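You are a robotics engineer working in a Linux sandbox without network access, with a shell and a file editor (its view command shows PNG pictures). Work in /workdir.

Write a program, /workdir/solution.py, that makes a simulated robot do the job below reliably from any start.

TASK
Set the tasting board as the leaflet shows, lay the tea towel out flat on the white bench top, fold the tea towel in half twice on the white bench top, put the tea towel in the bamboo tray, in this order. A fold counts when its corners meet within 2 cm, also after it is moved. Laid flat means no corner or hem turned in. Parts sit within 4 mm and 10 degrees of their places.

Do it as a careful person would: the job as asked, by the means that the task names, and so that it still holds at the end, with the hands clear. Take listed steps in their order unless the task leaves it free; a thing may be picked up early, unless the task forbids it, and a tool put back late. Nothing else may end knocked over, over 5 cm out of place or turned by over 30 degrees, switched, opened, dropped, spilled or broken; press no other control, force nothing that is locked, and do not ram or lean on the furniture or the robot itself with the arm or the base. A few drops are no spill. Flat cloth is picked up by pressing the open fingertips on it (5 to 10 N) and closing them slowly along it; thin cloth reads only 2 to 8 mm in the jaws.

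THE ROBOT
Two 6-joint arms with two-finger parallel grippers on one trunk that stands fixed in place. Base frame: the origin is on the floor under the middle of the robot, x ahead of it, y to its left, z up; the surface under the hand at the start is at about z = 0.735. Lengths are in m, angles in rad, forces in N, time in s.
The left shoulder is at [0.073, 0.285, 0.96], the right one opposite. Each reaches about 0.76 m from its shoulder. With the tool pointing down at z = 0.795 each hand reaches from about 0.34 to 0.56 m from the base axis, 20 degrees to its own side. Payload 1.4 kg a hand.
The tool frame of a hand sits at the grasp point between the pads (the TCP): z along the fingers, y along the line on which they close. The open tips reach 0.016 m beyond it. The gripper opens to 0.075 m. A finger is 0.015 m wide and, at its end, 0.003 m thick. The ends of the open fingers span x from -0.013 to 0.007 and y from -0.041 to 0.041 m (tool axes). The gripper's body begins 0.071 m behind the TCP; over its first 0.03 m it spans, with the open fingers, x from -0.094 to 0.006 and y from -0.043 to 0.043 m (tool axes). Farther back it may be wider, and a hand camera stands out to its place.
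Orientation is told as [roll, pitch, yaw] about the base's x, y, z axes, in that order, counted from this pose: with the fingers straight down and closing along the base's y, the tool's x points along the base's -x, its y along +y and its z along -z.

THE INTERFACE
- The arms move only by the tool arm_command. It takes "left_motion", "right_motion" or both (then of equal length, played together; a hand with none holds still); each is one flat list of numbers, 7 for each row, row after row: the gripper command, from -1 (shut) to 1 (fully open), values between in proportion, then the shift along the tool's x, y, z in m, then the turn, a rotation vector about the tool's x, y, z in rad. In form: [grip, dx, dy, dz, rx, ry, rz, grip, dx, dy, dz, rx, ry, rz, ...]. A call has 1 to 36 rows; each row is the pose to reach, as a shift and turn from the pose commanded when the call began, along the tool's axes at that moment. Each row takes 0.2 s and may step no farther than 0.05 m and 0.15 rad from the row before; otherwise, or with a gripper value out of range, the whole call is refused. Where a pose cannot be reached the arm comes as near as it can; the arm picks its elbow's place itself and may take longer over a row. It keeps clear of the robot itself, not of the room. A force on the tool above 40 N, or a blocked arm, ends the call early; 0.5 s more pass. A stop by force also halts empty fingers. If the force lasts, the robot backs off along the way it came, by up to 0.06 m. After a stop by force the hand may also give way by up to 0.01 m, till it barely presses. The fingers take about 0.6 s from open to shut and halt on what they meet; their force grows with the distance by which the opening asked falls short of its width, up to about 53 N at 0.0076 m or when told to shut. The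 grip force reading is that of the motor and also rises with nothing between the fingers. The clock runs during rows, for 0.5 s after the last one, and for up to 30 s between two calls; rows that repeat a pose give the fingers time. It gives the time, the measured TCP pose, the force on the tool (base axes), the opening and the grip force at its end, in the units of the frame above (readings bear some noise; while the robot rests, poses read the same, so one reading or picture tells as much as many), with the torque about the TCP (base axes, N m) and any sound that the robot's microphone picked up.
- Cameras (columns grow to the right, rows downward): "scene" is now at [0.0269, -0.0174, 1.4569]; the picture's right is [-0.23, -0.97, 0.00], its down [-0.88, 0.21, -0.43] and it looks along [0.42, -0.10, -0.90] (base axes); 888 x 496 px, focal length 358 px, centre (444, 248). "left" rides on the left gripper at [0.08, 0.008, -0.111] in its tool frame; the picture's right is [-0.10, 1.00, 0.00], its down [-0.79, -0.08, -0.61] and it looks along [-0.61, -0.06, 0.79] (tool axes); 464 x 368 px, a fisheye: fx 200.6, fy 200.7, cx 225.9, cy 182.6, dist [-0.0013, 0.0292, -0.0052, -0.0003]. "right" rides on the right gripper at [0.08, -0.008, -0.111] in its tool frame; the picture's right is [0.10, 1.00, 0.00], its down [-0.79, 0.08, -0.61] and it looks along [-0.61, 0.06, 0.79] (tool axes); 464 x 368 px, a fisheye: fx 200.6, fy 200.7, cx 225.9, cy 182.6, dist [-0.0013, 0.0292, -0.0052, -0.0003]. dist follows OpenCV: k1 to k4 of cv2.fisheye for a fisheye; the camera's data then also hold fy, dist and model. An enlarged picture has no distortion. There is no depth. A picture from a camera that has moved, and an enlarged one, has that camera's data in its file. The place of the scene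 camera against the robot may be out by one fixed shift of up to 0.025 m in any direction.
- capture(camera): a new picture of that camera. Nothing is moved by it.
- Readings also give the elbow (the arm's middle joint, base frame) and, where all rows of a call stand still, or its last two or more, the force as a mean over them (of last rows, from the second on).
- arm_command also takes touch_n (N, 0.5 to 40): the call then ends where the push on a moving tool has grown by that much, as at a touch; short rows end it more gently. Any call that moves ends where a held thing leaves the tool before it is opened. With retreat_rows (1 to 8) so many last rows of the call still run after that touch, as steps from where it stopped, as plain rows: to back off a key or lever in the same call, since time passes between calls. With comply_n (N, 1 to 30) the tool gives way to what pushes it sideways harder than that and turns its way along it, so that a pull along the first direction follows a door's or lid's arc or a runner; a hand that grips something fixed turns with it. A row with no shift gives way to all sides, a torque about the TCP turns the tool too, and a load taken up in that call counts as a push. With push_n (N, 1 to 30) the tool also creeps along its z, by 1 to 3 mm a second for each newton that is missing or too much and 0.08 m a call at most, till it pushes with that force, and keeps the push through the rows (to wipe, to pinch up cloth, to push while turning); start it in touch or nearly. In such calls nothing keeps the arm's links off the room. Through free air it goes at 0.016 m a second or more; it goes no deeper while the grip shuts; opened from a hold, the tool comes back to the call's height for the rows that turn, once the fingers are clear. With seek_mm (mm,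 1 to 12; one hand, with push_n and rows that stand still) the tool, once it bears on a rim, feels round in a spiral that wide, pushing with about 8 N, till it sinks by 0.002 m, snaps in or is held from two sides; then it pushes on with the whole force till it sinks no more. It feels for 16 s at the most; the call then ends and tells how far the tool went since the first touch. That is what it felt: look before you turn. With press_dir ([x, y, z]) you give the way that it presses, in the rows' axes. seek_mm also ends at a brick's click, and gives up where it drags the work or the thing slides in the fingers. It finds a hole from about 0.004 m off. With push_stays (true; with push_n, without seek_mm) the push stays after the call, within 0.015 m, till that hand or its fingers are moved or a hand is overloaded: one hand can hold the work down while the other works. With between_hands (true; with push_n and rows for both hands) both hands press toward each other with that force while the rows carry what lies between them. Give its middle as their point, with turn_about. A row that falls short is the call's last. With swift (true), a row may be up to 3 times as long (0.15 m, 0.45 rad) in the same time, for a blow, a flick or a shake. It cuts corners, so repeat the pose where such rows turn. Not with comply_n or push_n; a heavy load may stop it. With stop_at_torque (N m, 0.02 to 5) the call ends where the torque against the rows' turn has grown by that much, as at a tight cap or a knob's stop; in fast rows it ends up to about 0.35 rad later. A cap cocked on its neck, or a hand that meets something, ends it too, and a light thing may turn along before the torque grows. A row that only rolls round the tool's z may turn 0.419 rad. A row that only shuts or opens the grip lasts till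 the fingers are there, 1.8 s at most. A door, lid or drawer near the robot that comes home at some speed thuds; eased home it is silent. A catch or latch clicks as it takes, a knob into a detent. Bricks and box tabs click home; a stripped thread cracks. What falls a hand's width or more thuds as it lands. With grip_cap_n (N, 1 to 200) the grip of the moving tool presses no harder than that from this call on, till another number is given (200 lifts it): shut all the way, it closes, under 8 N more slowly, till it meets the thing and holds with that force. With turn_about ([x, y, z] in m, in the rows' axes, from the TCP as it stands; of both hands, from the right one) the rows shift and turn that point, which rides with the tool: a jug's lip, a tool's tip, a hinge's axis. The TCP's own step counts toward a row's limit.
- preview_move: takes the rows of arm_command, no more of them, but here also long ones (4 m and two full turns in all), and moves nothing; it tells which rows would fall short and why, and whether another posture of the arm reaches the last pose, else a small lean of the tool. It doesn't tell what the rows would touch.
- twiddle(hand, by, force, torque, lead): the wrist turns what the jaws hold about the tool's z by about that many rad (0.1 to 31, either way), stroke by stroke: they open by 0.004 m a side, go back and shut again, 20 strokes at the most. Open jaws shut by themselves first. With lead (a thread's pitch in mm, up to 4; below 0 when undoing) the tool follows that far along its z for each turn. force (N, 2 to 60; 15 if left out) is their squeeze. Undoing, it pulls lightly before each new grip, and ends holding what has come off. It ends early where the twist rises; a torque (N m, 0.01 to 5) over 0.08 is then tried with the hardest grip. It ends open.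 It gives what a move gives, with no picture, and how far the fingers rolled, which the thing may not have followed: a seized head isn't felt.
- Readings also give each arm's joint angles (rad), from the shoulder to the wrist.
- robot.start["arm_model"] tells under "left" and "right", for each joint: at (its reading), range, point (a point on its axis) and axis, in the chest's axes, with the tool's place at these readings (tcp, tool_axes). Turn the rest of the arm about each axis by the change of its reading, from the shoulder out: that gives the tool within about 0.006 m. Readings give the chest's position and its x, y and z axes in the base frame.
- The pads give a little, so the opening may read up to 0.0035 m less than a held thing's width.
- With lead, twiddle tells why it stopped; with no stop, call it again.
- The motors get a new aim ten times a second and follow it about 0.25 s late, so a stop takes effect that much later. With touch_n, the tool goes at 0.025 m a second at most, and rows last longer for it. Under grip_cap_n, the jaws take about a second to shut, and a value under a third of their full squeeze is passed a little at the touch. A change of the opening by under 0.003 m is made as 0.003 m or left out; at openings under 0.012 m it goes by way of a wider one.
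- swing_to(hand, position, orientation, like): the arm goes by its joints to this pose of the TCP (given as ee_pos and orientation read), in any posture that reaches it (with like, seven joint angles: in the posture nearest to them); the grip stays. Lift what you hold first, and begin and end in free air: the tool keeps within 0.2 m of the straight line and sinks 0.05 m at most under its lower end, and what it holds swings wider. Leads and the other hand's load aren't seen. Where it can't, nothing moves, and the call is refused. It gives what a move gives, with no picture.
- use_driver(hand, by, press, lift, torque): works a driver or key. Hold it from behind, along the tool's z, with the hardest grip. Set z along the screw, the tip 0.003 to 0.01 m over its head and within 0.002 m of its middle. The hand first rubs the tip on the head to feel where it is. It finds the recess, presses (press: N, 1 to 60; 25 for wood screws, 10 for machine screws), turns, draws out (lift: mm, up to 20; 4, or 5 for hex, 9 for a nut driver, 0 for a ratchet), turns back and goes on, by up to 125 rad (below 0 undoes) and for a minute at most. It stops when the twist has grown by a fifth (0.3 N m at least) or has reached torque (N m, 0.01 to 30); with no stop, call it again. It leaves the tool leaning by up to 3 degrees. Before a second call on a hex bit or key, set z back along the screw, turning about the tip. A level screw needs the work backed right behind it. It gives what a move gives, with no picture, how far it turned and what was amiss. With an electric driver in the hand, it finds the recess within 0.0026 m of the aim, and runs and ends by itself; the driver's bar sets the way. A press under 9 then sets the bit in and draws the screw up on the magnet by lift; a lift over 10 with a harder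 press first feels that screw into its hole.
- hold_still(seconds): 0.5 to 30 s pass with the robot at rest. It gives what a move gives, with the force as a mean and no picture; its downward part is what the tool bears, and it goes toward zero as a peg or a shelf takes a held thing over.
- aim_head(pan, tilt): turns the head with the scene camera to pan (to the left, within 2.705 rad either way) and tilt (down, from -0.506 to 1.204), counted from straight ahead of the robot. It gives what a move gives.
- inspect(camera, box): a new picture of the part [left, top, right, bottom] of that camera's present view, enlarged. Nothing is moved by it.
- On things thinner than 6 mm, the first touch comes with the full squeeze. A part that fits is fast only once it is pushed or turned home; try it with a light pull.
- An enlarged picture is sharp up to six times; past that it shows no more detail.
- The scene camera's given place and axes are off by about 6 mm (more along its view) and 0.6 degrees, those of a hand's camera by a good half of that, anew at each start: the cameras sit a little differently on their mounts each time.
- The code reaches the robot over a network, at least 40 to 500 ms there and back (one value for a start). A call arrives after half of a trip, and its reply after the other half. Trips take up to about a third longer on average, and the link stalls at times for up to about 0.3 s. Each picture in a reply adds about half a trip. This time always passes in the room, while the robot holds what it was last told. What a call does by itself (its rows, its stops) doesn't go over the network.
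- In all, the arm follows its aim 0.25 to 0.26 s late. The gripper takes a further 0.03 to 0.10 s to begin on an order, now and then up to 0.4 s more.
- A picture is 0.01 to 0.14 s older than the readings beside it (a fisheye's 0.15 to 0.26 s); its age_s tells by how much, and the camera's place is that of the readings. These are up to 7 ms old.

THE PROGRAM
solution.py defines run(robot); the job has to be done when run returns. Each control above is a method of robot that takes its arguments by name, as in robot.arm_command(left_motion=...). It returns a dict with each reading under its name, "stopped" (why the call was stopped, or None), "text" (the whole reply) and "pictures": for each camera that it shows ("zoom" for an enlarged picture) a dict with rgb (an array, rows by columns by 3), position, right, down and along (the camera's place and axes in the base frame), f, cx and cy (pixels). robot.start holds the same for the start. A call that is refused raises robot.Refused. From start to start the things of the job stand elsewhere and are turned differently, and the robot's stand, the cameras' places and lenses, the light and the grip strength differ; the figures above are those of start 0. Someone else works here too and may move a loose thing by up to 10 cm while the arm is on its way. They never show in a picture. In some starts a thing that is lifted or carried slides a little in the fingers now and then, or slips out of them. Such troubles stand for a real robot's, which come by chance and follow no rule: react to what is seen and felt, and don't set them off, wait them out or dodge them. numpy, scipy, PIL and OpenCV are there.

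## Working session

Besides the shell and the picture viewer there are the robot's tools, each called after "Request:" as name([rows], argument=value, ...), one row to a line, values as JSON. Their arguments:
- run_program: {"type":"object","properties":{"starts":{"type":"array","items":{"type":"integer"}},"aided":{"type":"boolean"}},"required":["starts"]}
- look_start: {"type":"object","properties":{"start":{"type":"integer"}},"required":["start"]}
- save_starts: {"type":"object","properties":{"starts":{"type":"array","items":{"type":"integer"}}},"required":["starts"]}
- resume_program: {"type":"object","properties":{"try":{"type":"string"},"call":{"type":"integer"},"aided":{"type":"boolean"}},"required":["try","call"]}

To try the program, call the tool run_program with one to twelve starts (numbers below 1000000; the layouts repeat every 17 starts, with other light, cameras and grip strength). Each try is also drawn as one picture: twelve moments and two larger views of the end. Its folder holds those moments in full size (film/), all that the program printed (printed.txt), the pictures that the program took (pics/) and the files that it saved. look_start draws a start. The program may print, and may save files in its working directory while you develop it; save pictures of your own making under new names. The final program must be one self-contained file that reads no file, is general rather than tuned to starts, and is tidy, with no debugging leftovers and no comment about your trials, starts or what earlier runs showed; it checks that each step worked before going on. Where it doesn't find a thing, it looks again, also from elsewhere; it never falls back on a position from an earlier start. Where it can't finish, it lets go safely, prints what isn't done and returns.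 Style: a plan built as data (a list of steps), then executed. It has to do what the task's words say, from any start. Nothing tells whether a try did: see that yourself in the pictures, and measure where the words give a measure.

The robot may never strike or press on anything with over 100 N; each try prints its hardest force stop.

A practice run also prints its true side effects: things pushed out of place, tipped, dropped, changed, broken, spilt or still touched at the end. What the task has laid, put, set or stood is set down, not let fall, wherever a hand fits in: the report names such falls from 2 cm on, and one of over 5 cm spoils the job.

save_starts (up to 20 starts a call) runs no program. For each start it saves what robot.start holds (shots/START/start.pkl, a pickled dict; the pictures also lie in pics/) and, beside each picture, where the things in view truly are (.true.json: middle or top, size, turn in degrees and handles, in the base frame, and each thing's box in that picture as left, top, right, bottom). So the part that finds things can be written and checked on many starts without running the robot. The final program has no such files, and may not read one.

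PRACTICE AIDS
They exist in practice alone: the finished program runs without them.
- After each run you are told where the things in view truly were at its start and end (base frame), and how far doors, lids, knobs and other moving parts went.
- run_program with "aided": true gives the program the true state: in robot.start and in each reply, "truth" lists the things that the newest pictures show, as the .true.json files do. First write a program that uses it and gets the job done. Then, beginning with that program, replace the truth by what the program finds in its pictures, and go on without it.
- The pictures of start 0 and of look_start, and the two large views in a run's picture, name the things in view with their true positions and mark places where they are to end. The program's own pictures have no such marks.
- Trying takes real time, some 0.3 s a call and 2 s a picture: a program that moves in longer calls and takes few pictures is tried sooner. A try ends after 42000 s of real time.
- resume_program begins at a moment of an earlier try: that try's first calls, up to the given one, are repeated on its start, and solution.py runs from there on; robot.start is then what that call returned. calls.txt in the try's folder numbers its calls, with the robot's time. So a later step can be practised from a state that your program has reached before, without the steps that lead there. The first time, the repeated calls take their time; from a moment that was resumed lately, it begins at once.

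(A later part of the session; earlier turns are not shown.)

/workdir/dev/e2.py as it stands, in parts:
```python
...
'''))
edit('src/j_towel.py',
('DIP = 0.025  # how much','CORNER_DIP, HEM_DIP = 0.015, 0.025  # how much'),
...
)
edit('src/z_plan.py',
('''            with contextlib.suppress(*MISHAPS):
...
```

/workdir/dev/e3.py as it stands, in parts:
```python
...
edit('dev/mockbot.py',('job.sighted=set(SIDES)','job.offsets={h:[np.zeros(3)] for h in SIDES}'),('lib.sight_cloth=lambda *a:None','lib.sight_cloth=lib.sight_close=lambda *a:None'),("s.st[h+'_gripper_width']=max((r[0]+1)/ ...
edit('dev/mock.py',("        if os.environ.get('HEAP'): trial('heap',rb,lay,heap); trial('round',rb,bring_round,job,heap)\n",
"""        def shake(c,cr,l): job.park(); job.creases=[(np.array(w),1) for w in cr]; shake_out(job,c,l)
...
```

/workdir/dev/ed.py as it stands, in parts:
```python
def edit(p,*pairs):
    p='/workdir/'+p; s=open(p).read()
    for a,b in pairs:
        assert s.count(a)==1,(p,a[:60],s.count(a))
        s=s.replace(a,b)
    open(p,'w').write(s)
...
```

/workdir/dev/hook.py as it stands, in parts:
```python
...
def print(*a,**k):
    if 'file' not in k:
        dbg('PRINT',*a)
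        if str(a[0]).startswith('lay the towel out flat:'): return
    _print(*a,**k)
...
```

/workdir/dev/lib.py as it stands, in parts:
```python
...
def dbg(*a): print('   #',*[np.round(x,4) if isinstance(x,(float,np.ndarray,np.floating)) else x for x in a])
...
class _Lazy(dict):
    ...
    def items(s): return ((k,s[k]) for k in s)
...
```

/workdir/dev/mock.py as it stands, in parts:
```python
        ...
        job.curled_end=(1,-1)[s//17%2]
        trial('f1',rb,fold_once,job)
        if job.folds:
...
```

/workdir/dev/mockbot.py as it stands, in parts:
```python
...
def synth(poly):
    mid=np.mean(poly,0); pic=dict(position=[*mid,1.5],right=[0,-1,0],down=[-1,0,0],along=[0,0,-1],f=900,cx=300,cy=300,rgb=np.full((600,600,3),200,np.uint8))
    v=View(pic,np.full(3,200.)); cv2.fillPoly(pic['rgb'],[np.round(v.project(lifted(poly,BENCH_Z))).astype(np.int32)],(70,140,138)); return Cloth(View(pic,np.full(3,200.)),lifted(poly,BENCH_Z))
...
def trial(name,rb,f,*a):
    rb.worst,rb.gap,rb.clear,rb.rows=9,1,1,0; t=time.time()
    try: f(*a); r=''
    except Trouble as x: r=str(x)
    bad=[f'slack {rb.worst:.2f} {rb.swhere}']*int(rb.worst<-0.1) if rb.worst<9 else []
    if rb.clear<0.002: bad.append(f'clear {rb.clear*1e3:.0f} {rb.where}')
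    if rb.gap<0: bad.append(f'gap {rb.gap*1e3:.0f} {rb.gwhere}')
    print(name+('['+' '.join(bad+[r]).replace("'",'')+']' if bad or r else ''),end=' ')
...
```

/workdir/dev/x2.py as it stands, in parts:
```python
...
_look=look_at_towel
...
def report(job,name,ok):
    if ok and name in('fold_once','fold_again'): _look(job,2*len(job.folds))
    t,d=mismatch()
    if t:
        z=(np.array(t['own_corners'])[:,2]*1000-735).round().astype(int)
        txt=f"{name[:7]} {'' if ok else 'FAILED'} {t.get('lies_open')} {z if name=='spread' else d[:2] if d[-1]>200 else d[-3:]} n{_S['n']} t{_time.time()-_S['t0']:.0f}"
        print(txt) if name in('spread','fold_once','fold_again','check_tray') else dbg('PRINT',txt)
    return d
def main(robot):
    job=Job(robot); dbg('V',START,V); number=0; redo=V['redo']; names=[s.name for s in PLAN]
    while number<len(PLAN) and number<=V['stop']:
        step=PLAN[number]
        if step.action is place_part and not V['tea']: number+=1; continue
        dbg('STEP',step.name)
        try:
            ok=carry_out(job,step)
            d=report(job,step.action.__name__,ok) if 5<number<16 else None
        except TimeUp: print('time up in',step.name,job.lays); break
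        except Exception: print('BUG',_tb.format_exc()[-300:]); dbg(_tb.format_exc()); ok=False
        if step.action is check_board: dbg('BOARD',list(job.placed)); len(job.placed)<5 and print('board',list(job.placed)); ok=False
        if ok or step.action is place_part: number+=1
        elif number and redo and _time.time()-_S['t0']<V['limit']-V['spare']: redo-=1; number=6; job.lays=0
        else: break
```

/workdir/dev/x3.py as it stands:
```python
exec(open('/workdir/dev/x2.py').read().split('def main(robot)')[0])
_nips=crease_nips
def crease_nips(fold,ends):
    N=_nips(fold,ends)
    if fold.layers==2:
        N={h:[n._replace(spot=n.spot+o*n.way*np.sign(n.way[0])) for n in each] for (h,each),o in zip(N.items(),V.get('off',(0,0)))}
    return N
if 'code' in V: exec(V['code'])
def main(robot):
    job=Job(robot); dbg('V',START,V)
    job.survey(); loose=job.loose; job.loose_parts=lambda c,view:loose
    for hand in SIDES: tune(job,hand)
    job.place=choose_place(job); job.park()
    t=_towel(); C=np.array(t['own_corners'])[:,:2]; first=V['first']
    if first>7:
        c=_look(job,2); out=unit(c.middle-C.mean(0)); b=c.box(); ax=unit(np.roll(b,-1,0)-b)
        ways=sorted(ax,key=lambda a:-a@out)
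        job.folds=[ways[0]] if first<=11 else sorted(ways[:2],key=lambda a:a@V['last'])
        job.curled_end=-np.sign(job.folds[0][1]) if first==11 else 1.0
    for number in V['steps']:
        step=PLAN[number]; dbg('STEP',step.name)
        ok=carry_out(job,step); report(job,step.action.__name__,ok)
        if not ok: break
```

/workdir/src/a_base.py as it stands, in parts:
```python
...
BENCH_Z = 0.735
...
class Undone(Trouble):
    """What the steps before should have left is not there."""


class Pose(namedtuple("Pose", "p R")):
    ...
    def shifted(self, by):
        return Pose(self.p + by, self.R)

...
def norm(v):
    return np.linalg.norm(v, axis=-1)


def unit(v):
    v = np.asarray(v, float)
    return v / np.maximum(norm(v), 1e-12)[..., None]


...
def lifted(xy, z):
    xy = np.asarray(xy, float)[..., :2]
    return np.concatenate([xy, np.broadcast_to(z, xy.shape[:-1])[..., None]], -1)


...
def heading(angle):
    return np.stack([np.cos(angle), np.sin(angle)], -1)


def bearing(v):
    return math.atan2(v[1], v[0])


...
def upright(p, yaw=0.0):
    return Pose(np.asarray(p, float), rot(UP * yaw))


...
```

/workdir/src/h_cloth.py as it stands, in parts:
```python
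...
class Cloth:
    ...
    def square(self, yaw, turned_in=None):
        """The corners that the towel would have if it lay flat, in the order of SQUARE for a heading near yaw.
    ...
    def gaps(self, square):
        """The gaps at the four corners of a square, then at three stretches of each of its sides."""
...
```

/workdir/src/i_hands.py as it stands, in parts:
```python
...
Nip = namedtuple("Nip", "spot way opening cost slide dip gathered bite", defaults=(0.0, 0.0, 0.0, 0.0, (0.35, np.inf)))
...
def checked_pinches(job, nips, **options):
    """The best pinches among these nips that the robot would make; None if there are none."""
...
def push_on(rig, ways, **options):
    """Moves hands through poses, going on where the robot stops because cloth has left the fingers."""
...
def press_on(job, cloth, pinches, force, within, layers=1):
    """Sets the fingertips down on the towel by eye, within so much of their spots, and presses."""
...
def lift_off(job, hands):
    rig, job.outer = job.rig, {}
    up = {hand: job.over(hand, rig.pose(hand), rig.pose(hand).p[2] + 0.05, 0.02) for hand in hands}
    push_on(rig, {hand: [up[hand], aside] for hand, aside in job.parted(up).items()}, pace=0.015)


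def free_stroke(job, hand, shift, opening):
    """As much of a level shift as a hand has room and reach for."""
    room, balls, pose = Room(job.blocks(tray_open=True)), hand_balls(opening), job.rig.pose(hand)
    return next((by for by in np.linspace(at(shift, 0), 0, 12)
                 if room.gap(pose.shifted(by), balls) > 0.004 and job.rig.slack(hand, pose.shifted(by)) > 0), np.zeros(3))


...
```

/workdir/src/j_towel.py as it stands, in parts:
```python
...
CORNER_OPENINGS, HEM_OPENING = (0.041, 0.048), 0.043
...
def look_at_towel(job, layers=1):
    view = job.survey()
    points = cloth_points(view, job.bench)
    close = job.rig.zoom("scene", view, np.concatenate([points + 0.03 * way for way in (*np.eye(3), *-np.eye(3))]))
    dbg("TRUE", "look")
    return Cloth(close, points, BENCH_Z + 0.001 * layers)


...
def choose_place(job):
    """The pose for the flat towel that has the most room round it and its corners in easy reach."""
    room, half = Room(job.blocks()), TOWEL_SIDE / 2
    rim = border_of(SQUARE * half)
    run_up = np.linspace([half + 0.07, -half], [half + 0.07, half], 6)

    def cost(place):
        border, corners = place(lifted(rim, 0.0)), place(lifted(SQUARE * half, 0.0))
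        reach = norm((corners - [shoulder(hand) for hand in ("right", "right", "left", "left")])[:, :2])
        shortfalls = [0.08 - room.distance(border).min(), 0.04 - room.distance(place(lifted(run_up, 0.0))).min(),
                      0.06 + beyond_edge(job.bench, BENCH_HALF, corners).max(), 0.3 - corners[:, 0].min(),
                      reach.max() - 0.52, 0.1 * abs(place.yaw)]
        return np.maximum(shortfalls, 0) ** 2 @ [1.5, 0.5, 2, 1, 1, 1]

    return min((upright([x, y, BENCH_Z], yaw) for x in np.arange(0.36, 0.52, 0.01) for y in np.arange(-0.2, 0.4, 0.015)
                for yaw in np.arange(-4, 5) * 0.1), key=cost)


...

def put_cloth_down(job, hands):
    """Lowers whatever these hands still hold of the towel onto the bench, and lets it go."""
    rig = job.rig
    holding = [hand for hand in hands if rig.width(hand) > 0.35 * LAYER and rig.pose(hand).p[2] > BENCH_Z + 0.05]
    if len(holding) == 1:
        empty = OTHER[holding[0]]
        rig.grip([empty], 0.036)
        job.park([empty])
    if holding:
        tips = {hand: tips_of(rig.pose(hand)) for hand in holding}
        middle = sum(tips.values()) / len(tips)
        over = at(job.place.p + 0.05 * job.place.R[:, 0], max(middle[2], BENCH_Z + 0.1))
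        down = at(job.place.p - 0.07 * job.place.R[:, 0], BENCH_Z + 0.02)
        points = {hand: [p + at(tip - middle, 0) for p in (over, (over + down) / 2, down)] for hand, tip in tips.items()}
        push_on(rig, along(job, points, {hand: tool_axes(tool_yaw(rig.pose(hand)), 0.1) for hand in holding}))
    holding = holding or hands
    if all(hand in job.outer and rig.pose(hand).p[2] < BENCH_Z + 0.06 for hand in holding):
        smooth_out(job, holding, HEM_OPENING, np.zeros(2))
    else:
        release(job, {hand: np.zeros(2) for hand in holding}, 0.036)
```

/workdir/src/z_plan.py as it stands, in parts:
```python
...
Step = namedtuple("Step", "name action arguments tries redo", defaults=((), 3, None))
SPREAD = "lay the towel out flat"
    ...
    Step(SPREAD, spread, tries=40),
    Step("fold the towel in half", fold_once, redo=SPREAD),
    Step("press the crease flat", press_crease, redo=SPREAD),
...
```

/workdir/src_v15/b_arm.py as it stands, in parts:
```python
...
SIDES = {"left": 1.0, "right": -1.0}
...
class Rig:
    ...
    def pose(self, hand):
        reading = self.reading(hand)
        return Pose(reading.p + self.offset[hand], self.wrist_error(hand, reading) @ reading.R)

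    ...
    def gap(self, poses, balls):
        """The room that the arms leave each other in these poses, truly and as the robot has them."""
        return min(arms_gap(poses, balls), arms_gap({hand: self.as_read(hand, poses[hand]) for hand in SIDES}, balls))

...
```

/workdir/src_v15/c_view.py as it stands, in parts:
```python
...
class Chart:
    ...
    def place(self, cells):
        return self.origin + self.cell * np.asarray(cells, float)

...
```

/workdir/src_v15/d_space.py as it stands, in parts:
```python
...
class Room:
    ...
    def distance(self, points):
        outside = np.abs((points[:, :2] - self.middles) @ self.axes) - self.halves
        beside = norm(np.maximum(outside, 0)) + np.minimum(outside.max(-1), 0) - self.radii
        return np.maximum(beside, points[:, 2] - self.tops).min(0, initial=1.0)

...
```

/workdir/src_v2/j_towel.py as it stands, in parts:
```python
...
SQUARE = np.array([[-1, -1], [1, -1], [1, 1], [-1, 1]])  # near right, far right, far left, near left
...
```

View /workdir/pics/a.png

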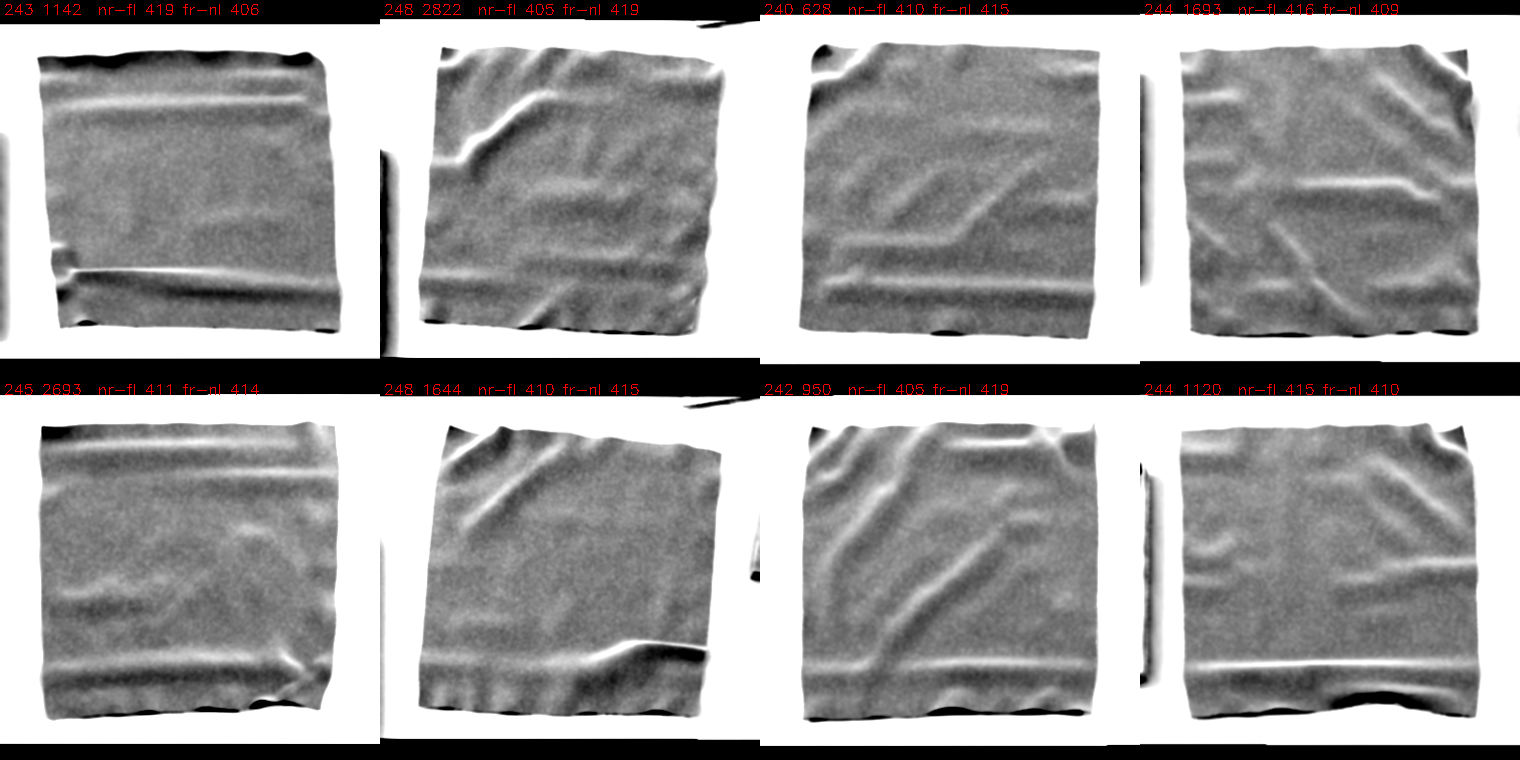

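```bash
cd /workdir/dev; cat > e1.py <<'EOF'
from ed import *
edit('src/a_base.py',('"""What the steps before should have left is not there."""','"""Trying the step again won\'t help: what it builds on is not there."""'))
edit('src/j_towel.py',('''    return min((upright([x, y, BENCH_Z], yaw) for x in np.arange(0.36, 0.52, 0.01) for y in np.arange(-0.2, 0.4, 0.015)
                for yaw in np.arange(-4, 5) * 0.1), key=cost)
''','''    best = min((upright([x, y, BENCH_Z], yaw) for x in np.arange(0.36, 0.52, 0.01) for y in np.arange(-0.2, 0.4, 0.015)
                for yaw in np.arange(-4, 5) * 0.1), key=cost)
    if room.distance(best(lifted(rim, 0.0))).min() < 0:
        raise Undone("there is no room for the flat towel where both hands reach it")
    return best
'''),
('''def put_cloth_down(''','''def pull_square(job):
    """Pulls the flat towel out along its shorter diagonal, since wrinkles across that would skew the folds."""
    rig, cloth = job.rig, look_at_towel(job)
    tips = np.array([gap.point for gap in cloth.gaps(cloth.square(job.place.yaw))[:4]])
    lengths = norm(tips[2:] - tips[:2])
    right, left = tips[np.argmin(lengths)::2]
    outward = {"left": unit(left - right), "right": unit(right - left)}
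    nips = {hand: [Nip(tip - inset * way, heading(bearing(way) + angle), HEM_OPENING, 10 * inset + 0.2 * abs(math.cos(angle)))
                   for inset in (0.045, 0.07) for angle in np.arange(4) * np.pi / 4]
            for (hand, way), tip in zip(outward.items(), (left, right))}
    pinches = checked_pinches(job, nips) if np.ptp(lengths) > 0.008 else None
    dbg("DIAGONALS", lengths, bool(pinches))
    if pinches:
        press_on(job, cloth, pinches, 7.0, 0.008)
        push_on(rig, {hand: [rig.pose(hand).shifted(free_stroke(job, hand, 0.025 * way, HEM_OPENING))]
                      for hand, way in outward.items()}, pace=0.005, press=7.0)
        dbg("TRUE", "stretched")
        lift_off(job, SIDES)


def put_cloth_down('''))
edit('src/z_plan.py',('''    Step("fold the towel in half", fold_once''','''    Step("pull the towel square", pull_square, redo=SPREAD),
    Step("fold the towel in half", fold_once'''))
edit('dev/mock.py',("        trial('f1',rb,fold_once,job)","""        for sg in(1,-1):
            L['c']=synth(P(lifted(SQUARE*h@np.array([[1,0.02*sg],[0.02*sg,1]]),0))[:,:2]); trial('sq',rb,pull_square,job); print(int(rb.rows>40),end=' ')
        L['c']=flat; trial('f1',rb,fold_once,job)"""))
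edit('dev/x2.py',("5<number<16","5<number<17"),("name in('fold_once','fold_again'):","name in('pull_square','fold_once','fold_again'):"),("_look(job,2*len(job.folds))","_look(job,max(2*len(job.folds),1))"),
("{z if name=='spread' else d[:2]","{[*z.tolist(),int(d[5]-d[4])] if name in('spread','pull_square') else d[:2]"),("name in('spread','fold_once','fold_again','check_tray')","name in('pull_square','fold_once','fold_again','check_tray')"))
edit('dev/x3.py',('first>7','first>8'),('first<=11','first<=12'),('first==11','first==12'))
EOF
python3 e1.py; timeout 560 python3 mock.py 0 3 5 11 13 2>&1 | tail -5
```

```text
0 [ 0.41 -0.09] over hemlay i0 i1 i2 i3 n 4 sq 1 sq 1 f1 [ 0.41 -0.07] 0.00 0.00 iron 2 s1.6 turn f2 [ 0.43 -0.03] 0.00 0.01 iron 3 s-1.6 turn tray 
3 [0.44 0.06] over hemlay i0 i1 i2 i3 n 4 sq 1 sq 1 f1 [0.43 0.06] 0.00 0.00 iron 2 s1.6 turn f2 [0.43 0.04] 0.00 0.01 iron 3 s-1.6 turn tray 
5 [0.4 0.1] over hemlay i0 i1 i2 i3 n 4 sq 1 sq 1 f1 [0.42 0.14] 0.00 0.00 iron 2 s1.9 turn f2 [0.42 0.16] 0.00 0.01 iron 3 s-1.6 turn tray 
11 [0.45 0.03] over hemlay i0 i1 i2 i3 n 4 sq 1 sq 1 f1 [0.42 0.03] 0.00 0.00 iron 2 s1.6 turn f2 [ 0.44 -0.01] 0.00 0.00 iron 3 s-1.6 turn tray 
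13 [ 0.46 -0.06] over hemlay i0 i1 i2 i3 n 4 sq 1 sq 1 f1 [ 0.43 -0.07] 0.00 0.00 iron 2 s1.6 turn f2 [ 0.42 -0.07] 0.00 0.01 iron 3 s-1.7 turn tray 
```

```bash
cd /workdir; ls; wc -l src/*.py; cat dev/variants.py; cat dev/x2.py; cat dev/build.py
```

```text
data
dev
mont.py
pics
runs
shots
solution.py
src
src_v10
src_v11
src_v12
src_v13
src_v14
src_v15
src_v2
src_v3
src_v4
src_v5
src_v6
src_v7
src_v8
src_v9
start0
   117 src/a_base.py
   304 src/b_arm.py
   267 src/c_view.py
   106 src/d_space.py
   117 src/d_things.py
   182 src/e_find.py
   266 src/f_world.py
   330 src/g_tea.py
   193 src/h_cloth.py
   399 src/i_hands.py
   393 src/j_towel.py
   254 src/k_folds.py
    90 src/z_plan.py
  3018 total
VARIANTS={('run',68):dict(first=11,steps=[11,12,13,14,15],off=(0,0)),
('run',69):dict(first=11,steps=[11],off=(0.004,0.005)),
('run',70):dict(first=11,steps=[11],off=(-0.004,-0.005)),
}
import os
START=int(os.getcwd().rsplit('start',1)[1].split('_')[0]) if 'start' in os.getcwd() else 0
RUN=int(os.path.basename(os.getcwd())[:3]) if 'start' in os.getcwd() else 0
V=dict(last=True,folds=[],tea=True,stop=99,limit=10000,spare=1800,redo=8)
VARIANTS={}
exec(open('/workdir/dev/variants.py').read())
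V.update(VARIANTS.get(START,{})); V.update(VARIANTS.get(('run',RUN),{}))
class TimeUp(Exception): pass
_look=look_at_towel
def look_at_towel(job,layers=1):
    c=_look(job,layers)
    if 'start' in os.getcwd() and _time.time()-_S['t0']>V['limit']: raise TimeUp
    return c
def mismatch():
    t=_towel()
    if not t: return None,np.zeros(6,int)
    C=np.array(t['own_corners']); return t,(np.sort(norm(C[:,None]-C)[np.triu_indices(4,1)])*1000).round().astype(int)
def report(job,name,ok):
    if ok and name in('pull_square','fold_once','fold_again'): _look(job,max(2*len(job.folds),1))
    t,d=mismatch()
    if t:
        z=(np.array(t['own_corners'])[:,2]*1000-735).round().astype(int)
        txt=f"{name[:7]} {'' if ok else 'FAILED'} {t.get('lies_open')} {[*z.tolist(),int(d[5]-d[4])] if name in('spread','pull_square') else d[:2] if d[-1]>200 else d[-3:]} n{_S['n']} t{_time.time()-_S['t0']:.0f}"
        print(txt) if name in('pull_square','fold_once','fold_again','check_tray') else dbg('PRINT',txt)
    return d
def main(robot):
    job=Job(robot); dbg('V',START,V); number=0; redo=V['redo']; names=[s.name for s in PLAN]
    while number<len(PLAN) and number<=V['stop']:
        step=PLAN[number]
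        if step.action is place_part and not V['tea']: number+=1; continue
        dbg('STEP',step.name)
        try:
            ok=carry_out(job,step)
            d=report(job,step.action.__name__,ok) if 5<number<17 else None
        except TimeUp: print('time up in',step.name,job.lays); break
        except Exception: print('BUG',_tb.format_exc()[-300:]); dbg(_tb.format_exc()); ok=False
        if step.action is check_board: dbg('BOARD',list(job.placed)); len(job.placed)<5 and print('board',list(job.placed)); ok=False
        if ok or step.action is place_part: number+=1
        elif number and redo and _time.time()-_S['t0']<V['limit']-V['spare']: redo-=1; number=6; job.lays=0
        else: break
"""build.py [final | extra.py ...]: joins src/ into solution.py"""
import sys,glob,re
src='\n\n'.join(open(f).read() for f in sorted(glob.glob('/workdir/src/*.py')))
if sys.argv[1:]==['final']:
    src=re.sub(r'(?m)^ *(else:\n *)?dbg\(.*\n(?= *\S|\n)',lambda m:'',src) if False else src
    src=re.sub(r'(?m)^( *)else:\n\1    dbg\(.*\n(?!\1    )','',src)
    src=re.sub(r'(?m)^ *dbg\(.*\n','',src)
else:
    src+='\n\n'+open('/workdir/dev/hook.py').read()+''.join('\n\n'+open(f).read() for f in sys.argv[1:])
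compile(src,'solution.py','exec')
open('/workdir/solution.py','w').write(src); print(len(src.splitlines()),'lines')

import ast as _ast, collections as _c
_t=_ast.parse(''.join(open(f).read()+'\n' for f in sorted(__import__('glob').glob('/workdir/src/*.py'))))
_n=[x.name for x in _t.body if isinstance(x,(_ast.FunctionDef,_ast.ClassDef))]+[t.id for x in _t.body if isinstance(x,_ast.Assign) for T in x.targets for t in _ast.walk(T) if isinstance(t,_ast.Name)]
_d=[k for k,v in _c.Counter(_n).items() if v>1]
assert not _d,('DUPLICATE NAMES',_d)
```

```bash
cd /workdir; cat src/z_plan.py; cat src/f_world.py
```

```text
# ---------------------------------------------------------------- the plan

def get_ready(job):
    job.turn_head()
    job.survey()


def finish(job):
    job.park()


def let_go_safely(job):
    """Sets down what the hands hold and lifts them clear."""
    rig = job.rig
    shut = [hand for hand in SIDES if hand not in job.held and rig.opening[hand] < 0.001]
    if job.place and shut:
        put_cloth_down(job, shut)
    for hand in SIDES:
        if hand in job.held and rig.width(hand) > job.held[hand].kind.width - 0.008:
            kind, held = job.held[hand]
            now = rig.pose(hand) @ held
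            spots = [p for p in free_spots(job, kind) if rig.slack(hand, tool_for(job, hand, Pose(p, now.R))) > 0.3]
            stand_on_bench(job, hand, upright(min(spots, key=lambda p: norm(p - now.p), default=at(now.p, BENCH_Z)), now.yaw))
        job.held.pop(hand, None)
        if rig.pose(hand).p[2] < 0.885:
            rig.grip([hand], min(max(rig.width(hand) + 0.01, rig.opening[hand]), FULL_OPENING))
            rig.move({hand: job.rising(hand)})


# A step is tried so many times. Where it finds the work before it undone, the plan goes back to the step named by redo.
Step = namedtuple("Step", "name action arguments tries redo", defaults=((), 3, None))
SPREAD = "lay the towel out flat"
SET_BOARD = [Step(f"put the {seat.name} in its place", place_part, (seat,), 8) for seat in SEATS]
PLAN = [
    Step("look the bench over", get_ready),
    *SET_BOARD,
    Step(SPREAD, spread, tries=40),
    Step("pull the towel square", pull_square, redo=SPREAD),
    Step("fold the towel in half", fold_once, redo=SPREAD),
    Step("press the crease flat", press_crease, redo=SPREAD),
    Step("iron the corners", iron_corners, redo=SPREAD),
    Step("turn the towel lengthwise", turn_lengthwise, redo=SPREAD),
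    Step("fold the towel in half again", fold_again, redo=SPREAD),
    Step("iron the top corner", iron_corners, redo=SPREAD),
    Step("turn the towel to the tray", turn_to_tray, redo=SPREAD),
    Step("put the towel in the tray", put_in_tray, tries=4, redo=SPREAD),
    Step("check the towel in the tray", check_tray, redo=SPREAD),
    Step("check the board", check_board),
    *SET_BOARD,
    Step("take the hands clear", finish),
]
FRESH_STARTS = 12
MISHAPS = (Trouble, LookupError, ValueError, cv2.error)  # a picture that shows too little can leave nothing to reckon with


def carry_out(job, step):
    for _ in range(step.tries):
        try:
            step.action(job, *step.arguments)
            return True
        except MISHAPS as trouble:
            dbg("BUG" if not isinstance(trouble, Trouble) else "", "" if isinstance(trouble, Trouble) else _tb.format_exc())
            print(f"{step.name}: {trouble}")
            for _ in range(3):
                with contextlib.suppress(*MISHAPS):
                    let_go_safely(job)
                    break
            if isinstance(trouble, Undone):
                break
            if isinstance(trouble, Unseen):
                job.turn_head()
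    return False


def run(robot):
    job, names = Job(robot), [step.name for step in PLAN]
    number, fresh_starts = 0, FRESH_STARTS
    while number < len(PLAN):
        step = PLAN[number]
        dbg("STEP", step.name)
        if carry_out(job, step):
            number += 1
        elif step.redo and fresh_starts and job.has_time():
            number, fresh_starts = names.index(step.redo), fresh_starts - 1
        else:
            with contextlib.suppress(*MISHAPS):
                finish(job)
            print("Not done:", "; ".join(dict.fromkeys(names[names.index(step.redo or step.name):])))
            return
    print("Done.")
# ---------------------------------------------------------------- what is where

BRISK = {"pace": 0.044, "turn": 0.135}
OPEN_HAND = hand_balls(0.05)
HEAD_PANS, HEAD_TILT = (0.0, -0.35, 0.35), 1.05
PATIENCE = 10000.0  # seconds after which the towel is not laid out anew


def parked(hand):
    return Pose(np.array([0.06, 0.56 * SIDES[hand], 0.97]), tool_axes(1.5 * SIDES[hand]))


def part_blocks(part):
    pose, kind = upright(part.pose.p, part.pose.yaw), part.kind
    base = pose.p[2]
    if kind is LID:
        return [Block(pose, np.zeros(2), kind.radius, base + 0.013), Block(pose, np.zeros(2), 0.007, base + kind.height)]
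    blocks = [Block(pose, np.zeros(2), kind.radius, base + kind.height)]
    if kind is POT:
        blocks.append(Block(pose, np.array([0.048, 0.0]), 0.005, base + 0.045))
    return blocks


class Job:
    """The robot and what is known of the bench."""

    def __init__(self, robot):
        self.rig = Rig(robot)
        self.scene = self.board_view = None  # the last pictures of the whole bench and of the board
        self.bench = self.board = self.leaflet = self.tray = None
        self.placed = {}  # by seat name: the part's pose in the board's axes
        self.loose, self.cloth_blocks = [], []
        self.held = {}  # by hand: the part in it, posed in the tool's axes
        self.tuned = set()  # the hands whose cameras have been set against their fingers
        self.offsets = {}  # by hand: its offset as set by the board or the tray, and at each good pinch since then
        self.twists = {}  # by hand: its twist as set by the board or the tray, and by each sight of the flat towel since
        self.failed = []  # ways of taking hold that came to nothing
        self.misses = dict.fromkeys(SIDES, 0)  # by hand: how many pinches in a row it has missed
        self.outer = {}  # by hand that holds the towel's edge: the side of the outer finger along the tool's y
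        self.place = None  # where the towel is laid out; x points away from the robot
        self.folds = []  # for each fold, the way from the loose edges to its crease
        self.creases = []  # the ways to edges that are likely creases, each with the towel's area up to which that holds
        self.lays = 0  # how often the towel has been lifted to open it
        self.setbacks = 0  # how many of these lays in a row came to nothing
        self.mended = {}  # by the number of a flaw in the towel: how large it was at each try to mend it
        self.curled_end = 1.0  # 1 if the flat towel's far right corner stood higher than the far left one, else -1
        self.turned_over = False  # whether it lies as it was turned over, with its far hem turned in
        self.pans = itertools.cycle(HEAD_PANS)
        self.chance = np.random.default_rng(0)

    def has_time(self):
        return self.rig.state["clock"] < PATIENCE

    def turn_head(self):
        """Aims the scene camera at the bench, another way each time, if it rides on the head."""
        with contextlib.suppress(Trouble, AttributeError):
            self.rig.call("aim_head", pan=next(self.pans), tilt=HEAD_TILT)

    def blocks(self, without=None, tray_open=False):
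        blocks = [*ROBOT_BLOCKS, Block(self.board, BOARD_HALF, 0.0, BOARD_Z)]
        if self.leaflet:
            blocks.append(self.leaflet)
        if self.tray and tray_open:
            wall = upright([TRAY_HALF[0] - 0.004, 0, 0])
            blocks += [Block(self.tray @ upright([0, 0, 0], side * np.pi / 2) @ wall, np.array([0.004, TRAY_HALF[1]]), 0.0,
                             TRAY_RIM_Z) for side in range(4)]
        elif self.tray:
            blocks.append(Block(self.tray, TRAY_HALF, 0.0, TRAY_RIM_Z))
        return blocks + [block for part in self.on_board() + self.loose if part is not without
                         for block in part_blocks(part)]

    def on_board(self):
        return [Part(seat.kind, self.board @ self.placed[seat.name]) for seat in SEATS if seat.name in self.placed]

    def in_open(self, point, margin):
        """Whether a point is on the bench, and neither on nor behind the leaflet."""
        behind = self.leaflet and beyond_edge(self.leaflet.pose @ upright([0.3, 0, 0]),
                                              self.leaflet.half + [0.31, 0.1], point) < 0
        return beyond_edge(self.bench, BENCH_HALF, point) < -margin and not behind

    def over(self, hand, pose, z, least=0.05):
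        """A pose at a height over another, drawn in till it is in reach and clear of the leaflet."""
        pose = drawn_in(self.rig, hand, pose.at_height(z), least)
        for _ in range(24 if self.leaflet else 0):
            if Room([self.leaflet]).gap(pose, OPEN_HAND) > 0.02:
                break
            pose = pose.shifted(-0.005 * at(heading(facing_out(hand, pose.p)), 0))
        return pose

    def round_to(self, hand, a, b):
        """The way of an empty hand between two poses well over the bench."""
        return [self.over(hand, pose, pose.p[2], 0.0) for pose in way_round(self.rig, hand, a, b)]

    def rising(self, hand):
        """The way that lifts an empty hand well over the things on the bench."""
        pose = self.rig.pose(hand)
        return [self.over(hand, pose, z) for z in (0.83, 0.9) if z > pose.p[2] + 0.015] or [pose]

    def park(self, wanted=SIDES):
        """Takes the arms out of the scene camera's view."""
        rig = self.rig
        hands = [hand for hand in wanted if norm(rig.pose(hand).p - parked(hand).p) > 0.05]
        for hand in [hand for hand in hands if hand not in self.held and rig.opening[hand] < 0.001]:
            rig.grip([hand], 0.036)
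        for hand in [hand for hand in hands if not rig.elbow_up(hand)]:
            rig.swing(hand, parked(hand))
            hands.remove(hand)
        ways = {hand: self.rising(hand) for hand in hands}
        if ways:
            rig.move({hand: way + self.round_to(hand, way[-1], parked(hand)) for hand, way in ways.items()}, **BRISK)
        for hand in [hand for hand in wanted if hand in rig.unsure]:
            rig.swing(hand, parked(hand))

    def way_to(self, hand, pose):
        """The way of an empty hand to well over a pose."""
        up = self.rising(hand)
        return up + self.round_to(hand, up[-1], self.over(hand, pose, max(pose.p[2], 0.9), 0.3))

    def parted(self, poses):
        """Poses of the hands, moved aside toward their shoulders as far as it takes for them to rise and turn freely."""
        balls, room = hand_balls(0.04), Room(self.blocks())
        for _ in range(15 if len(poses) > 1 else 0):
            if self.rig.gap(poses, balls) > 0.05:
                break
            steps = {hand: pose.shifted(0.01 * at(unit((shoulder(hand) - pose.p)[:2] + [0.25, 0]), 0))
                     for hand, pose in poses.items()}
            poses = {hand: step if room.gap(step, balls) > 0.015 and self.rig.slack(hand, step) > 0.02 else poses[hand]
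                     for hand, step in steps.items()}
        return poses

    def come_to(self, goals, opening):
        """Brings empty hands down to poses from above."""
        rig, aside = self.rig, self.parted(goals)
        rig.move({hand: self.way_to(hand, pose) for hand, pose in aside.items()}, opening, **BRISK)
        rig.move({hand: [self.over(hand, pose, max(pose.p[2], 0.84), 0.02), pose] + [goals[hand]] * (aside is not goals)
                  for hand, pose in aside.items()})

    def survey(self):
        """Looks the bench over with the arms out of the way; gives the picture."""
        rig = self.rig
        self.park()
        view = self.scene = rig.look("scene")
        if norm(view.pose.p[:2] - WORK_MIDDLE) > 1.5 * (view.pose.p[2] - BENCH_Z):
            raise Unseen("the scene camera sees the bench too nearly edge-on to work by")
        if self.tray is None:
            tray, score = find_tray(view, WORK_MIDDLE, 0.75, [])
            self.tray = levelled(tray, BENCH_Z) if score > 0.75 else None
        board, close = board_in_scene(rig, view, self.tray)
        if self.board is None:
            rig.shift_camera("scene", [view, close], UP * (BOARD_Z - board.p[2]))
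            board = board.at_height(BOARD_Z)
            self.bench = find_bench(view, robot_mask(rig, view))
            self.placed = {seat.name: seat.place for seat in seats_filled(close, board)}
        else:
            board = Pose(close.on_level(close.project(board.p), BOARD_Z), board.R)
        self.board, self.board_view = levelled(board, BOARD_Z), close
        self.leaflet = find_leaflet(view, self.bench, self.board) or self.leaflet
        others = [block for block in (Block(self.board, BOARD_HALF, 0.0, BOARD_Z), self.leaflet) if block]
        tray, score = find_tray(view, WORK_MIDDLE, 0.75, others)
        if score > 0.55:
            self.tray = levelled(tray, BENCH_Z)
        self.cloth_blocks = self.heap_blocks(view)
        self.loose = self.loose_parts("scene", view) if len(self.placed) < len(SEATS) else []
        dbg("survey", self.board.p, np.degrees(self.board.yaw), list(self.placed), *[(p.kind.name, p.pose.p.round(3).tolist()) for p in self.loose])
        return view

    def heap_blocks(self, view):
        """Posts that stand for the crumpled towel."""
        chart = Chart(WORK_MIDDLE, 0.6, 0.005, BENCH_Z + 0.01)
        cloth = (chart.draw(view, is_cloth(view)) > 0.5) & (beyond_edge(self.bench, BENCH_HALF, chart.points) < -0.02)
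        depth = ndimage.distance_transform_edt(opened(cloth, 1))[::4, ::4] * chart.cell
        return [Block(upright(point), np.zeros(2), 0.011, BENCH_Z + min(0.02 + inset, 0.055))
                for point, inset in zip(chart.points[::4, ::4][depth > 0], depth[depth > 0])]

    def loose_parts(self, camera, view):
        parts = []
        for kind in (POT, LID, CUP):
            for spot in spots_of(kind, view, WORK_MIDDLE, 0.75):
                taken = any(norm(spot - part.pose.p[:2]) < 0.033 for part in self.on_board() + parts)
                if taken or not self.in_open(spot, 0.005):
                    continue
                base = BOARD_Z - 0.002 if beyond_edge(self.board, BOARD_HALF, spot) < 0 else BENCH_Z
                middle = view.on_level(view.project(at(spot, BENCH_Z + 0.7 * kind.height)), base + 0.7 * kind.height)
                close = self.rig.zoom(camera, view, middle + 0.065 * np.concatenate([np.eye(3), -np.eye(3)]))
                fit = fit_part(kind.edges, close, upright(at(middle, base)), [0.005, 0.005, 0.0005], 0.01)
                if fit.share > 0.5:
                    pose = spout_turn(close, fit.pose, np.arange(-3.1, 3.2, 0.1)) if kind is POT else fit.pose
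                    parts.append(Part(kind, levelled(pose, base)))
                else:
                    dbg("not a", kind.name, spot, fit.share)
        return parts

    def hand_view(self, hand):
        """A picture by a hand's camera, whose place is set against the fingertips at the first chance."""
        rig = self.rig
        view = rig.look(hand)
        if hand not in self.tuned and hand not in self.held and rig.width(hand) > 0.03:
            tool = rig.pose(hand)
            fit = fit_pose([view], lambda eye, reach: finger_edges(rig.width(hand)), tool,
                           [0.004, 0.004, 0.004, 0, 0, 0], [0.006, 0.004, 0.002, 0.001])
            dbg("fingers", hand, tool.inverse()(fit.pose.p), fit.share)
            if fit.share > 0.7:
                rig.shift_camera(hand, [view], tool.p - fit.pose.p)
                self.tuned.add(hand)
        return view

    def finger_mask(self, hand, view):
        tool = self.rig.pose(hand)
        return view.covered([tool(cloud) for cloud in finger_clouds(self.rig.width(hand))], 2).astype(np.float32)

    def sight_board(self, hand, view, parts=()):
        """Sets a hand right by the board as its camera sees it; True if the board is not where it was."""
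        hidden = np.maximum(not_board(view), view.covered([part.pose(part.kind.body) for part in parts], 3))
        seen = sight_slab(view, self.board, BOARD_HALF, board_edges, hidden)
        moved = norm(seen.p - self.board.p) > 0.035 or abs(wrap(seen.yaw - self.board.yaw)) > 0.17
        if moved:
            self.board = levelled(seen, BOARD_Z)
        self.rig.register(hand, [view], seen, self.board)
        self.offsets[hand], self.twists[hand] = [self.rig.offset[hand]], [self.rig.twist[hand]]
        return moved

    def sight_tray(self, hand, view):
        """Sets a hand right by the tray as its camera sees it."""
        rim = self.tray.at_height(TRAY_RIM_Z)
        seen = sight_slab(view, rim, TRAY_HALF, tray_edges, not_board(view))
        if norm(seen.p - rim.p) > 0.04:
            raise Trouble("the tray isn't where it was")
        self.rig.register(hand, [view], seen, rim)
        self.offsets[hand], self.twists[hand] = [self.rig.offset[hand]], [self.rig.twist[hand]]

    def stray(self, hand):
        """How far a hand's offset is from its usual one."""
        return self.rig.offset[hand] - np.median(self.offsets[hand], 0)


def sight_slab(view, guess, half, edges, hidden):
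    """The pose of the board or the tray in a picture by a hand's camera."""
    def fitted(start, reaches):
        return fit_pose([view], edges, start, [0.012, 0.012, 0.008, 0.04, 0.04, 0.08],
                        [*reaches, 0.006, 0.003, 0.002, 0.001], [hidden])

    fit = fitted(guess, [])
    if fit.share < 0.75:
        chart = Chart(guess.p, 0.27, 0.004, guess.p[2])
        rough, _ = find_slab(chart, wood_evidence(view, chart), half, guess.yaw + np.arange(-0.6, 0.61, 0.06))
        fit = max(fit, *(fitted(start, reaches) for start in (guess, rough) for reaches in ([0.012], [0.02, 0.012])),
                  key=lambda f: f.share)
    dbg("slab seen", (fit.pose.p - guess.p) * 1e3, np.degrees(rotvec(fit.pose.R @ guess.R.T)), fit.share)
    if fit.share < 0.5:
        raise Trouble("the hand's camera doesn't show the board or the tray clearly")
    return fit.pose


def tune(job, hand):
    """Has a hand look at the tray or the board, unless it has been set right by one of them."""
    if hand in job.offsets:
        return
    slab = min((slab for slab in (job.tray, job.board) if slab), key=lambda s: norm((s.p - shoulder(hand))[:2]))
    yaw = facing_out(hand, slab.p)
    pose = Pose(at(slab.p[:2] - 0.06 * heading(yaw), 0.87), tool_axes(yaw, 0.1))
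    job.come_to({hand: drawn_in(job.rig, hand, pose, 0.4)}, 0.05)
    view = job.hand_view(hand)
    if slab is job.tray:
        job.sight_tray(hand, view)
    else:
        job.sight_board(hand, view, job.on_board())
```

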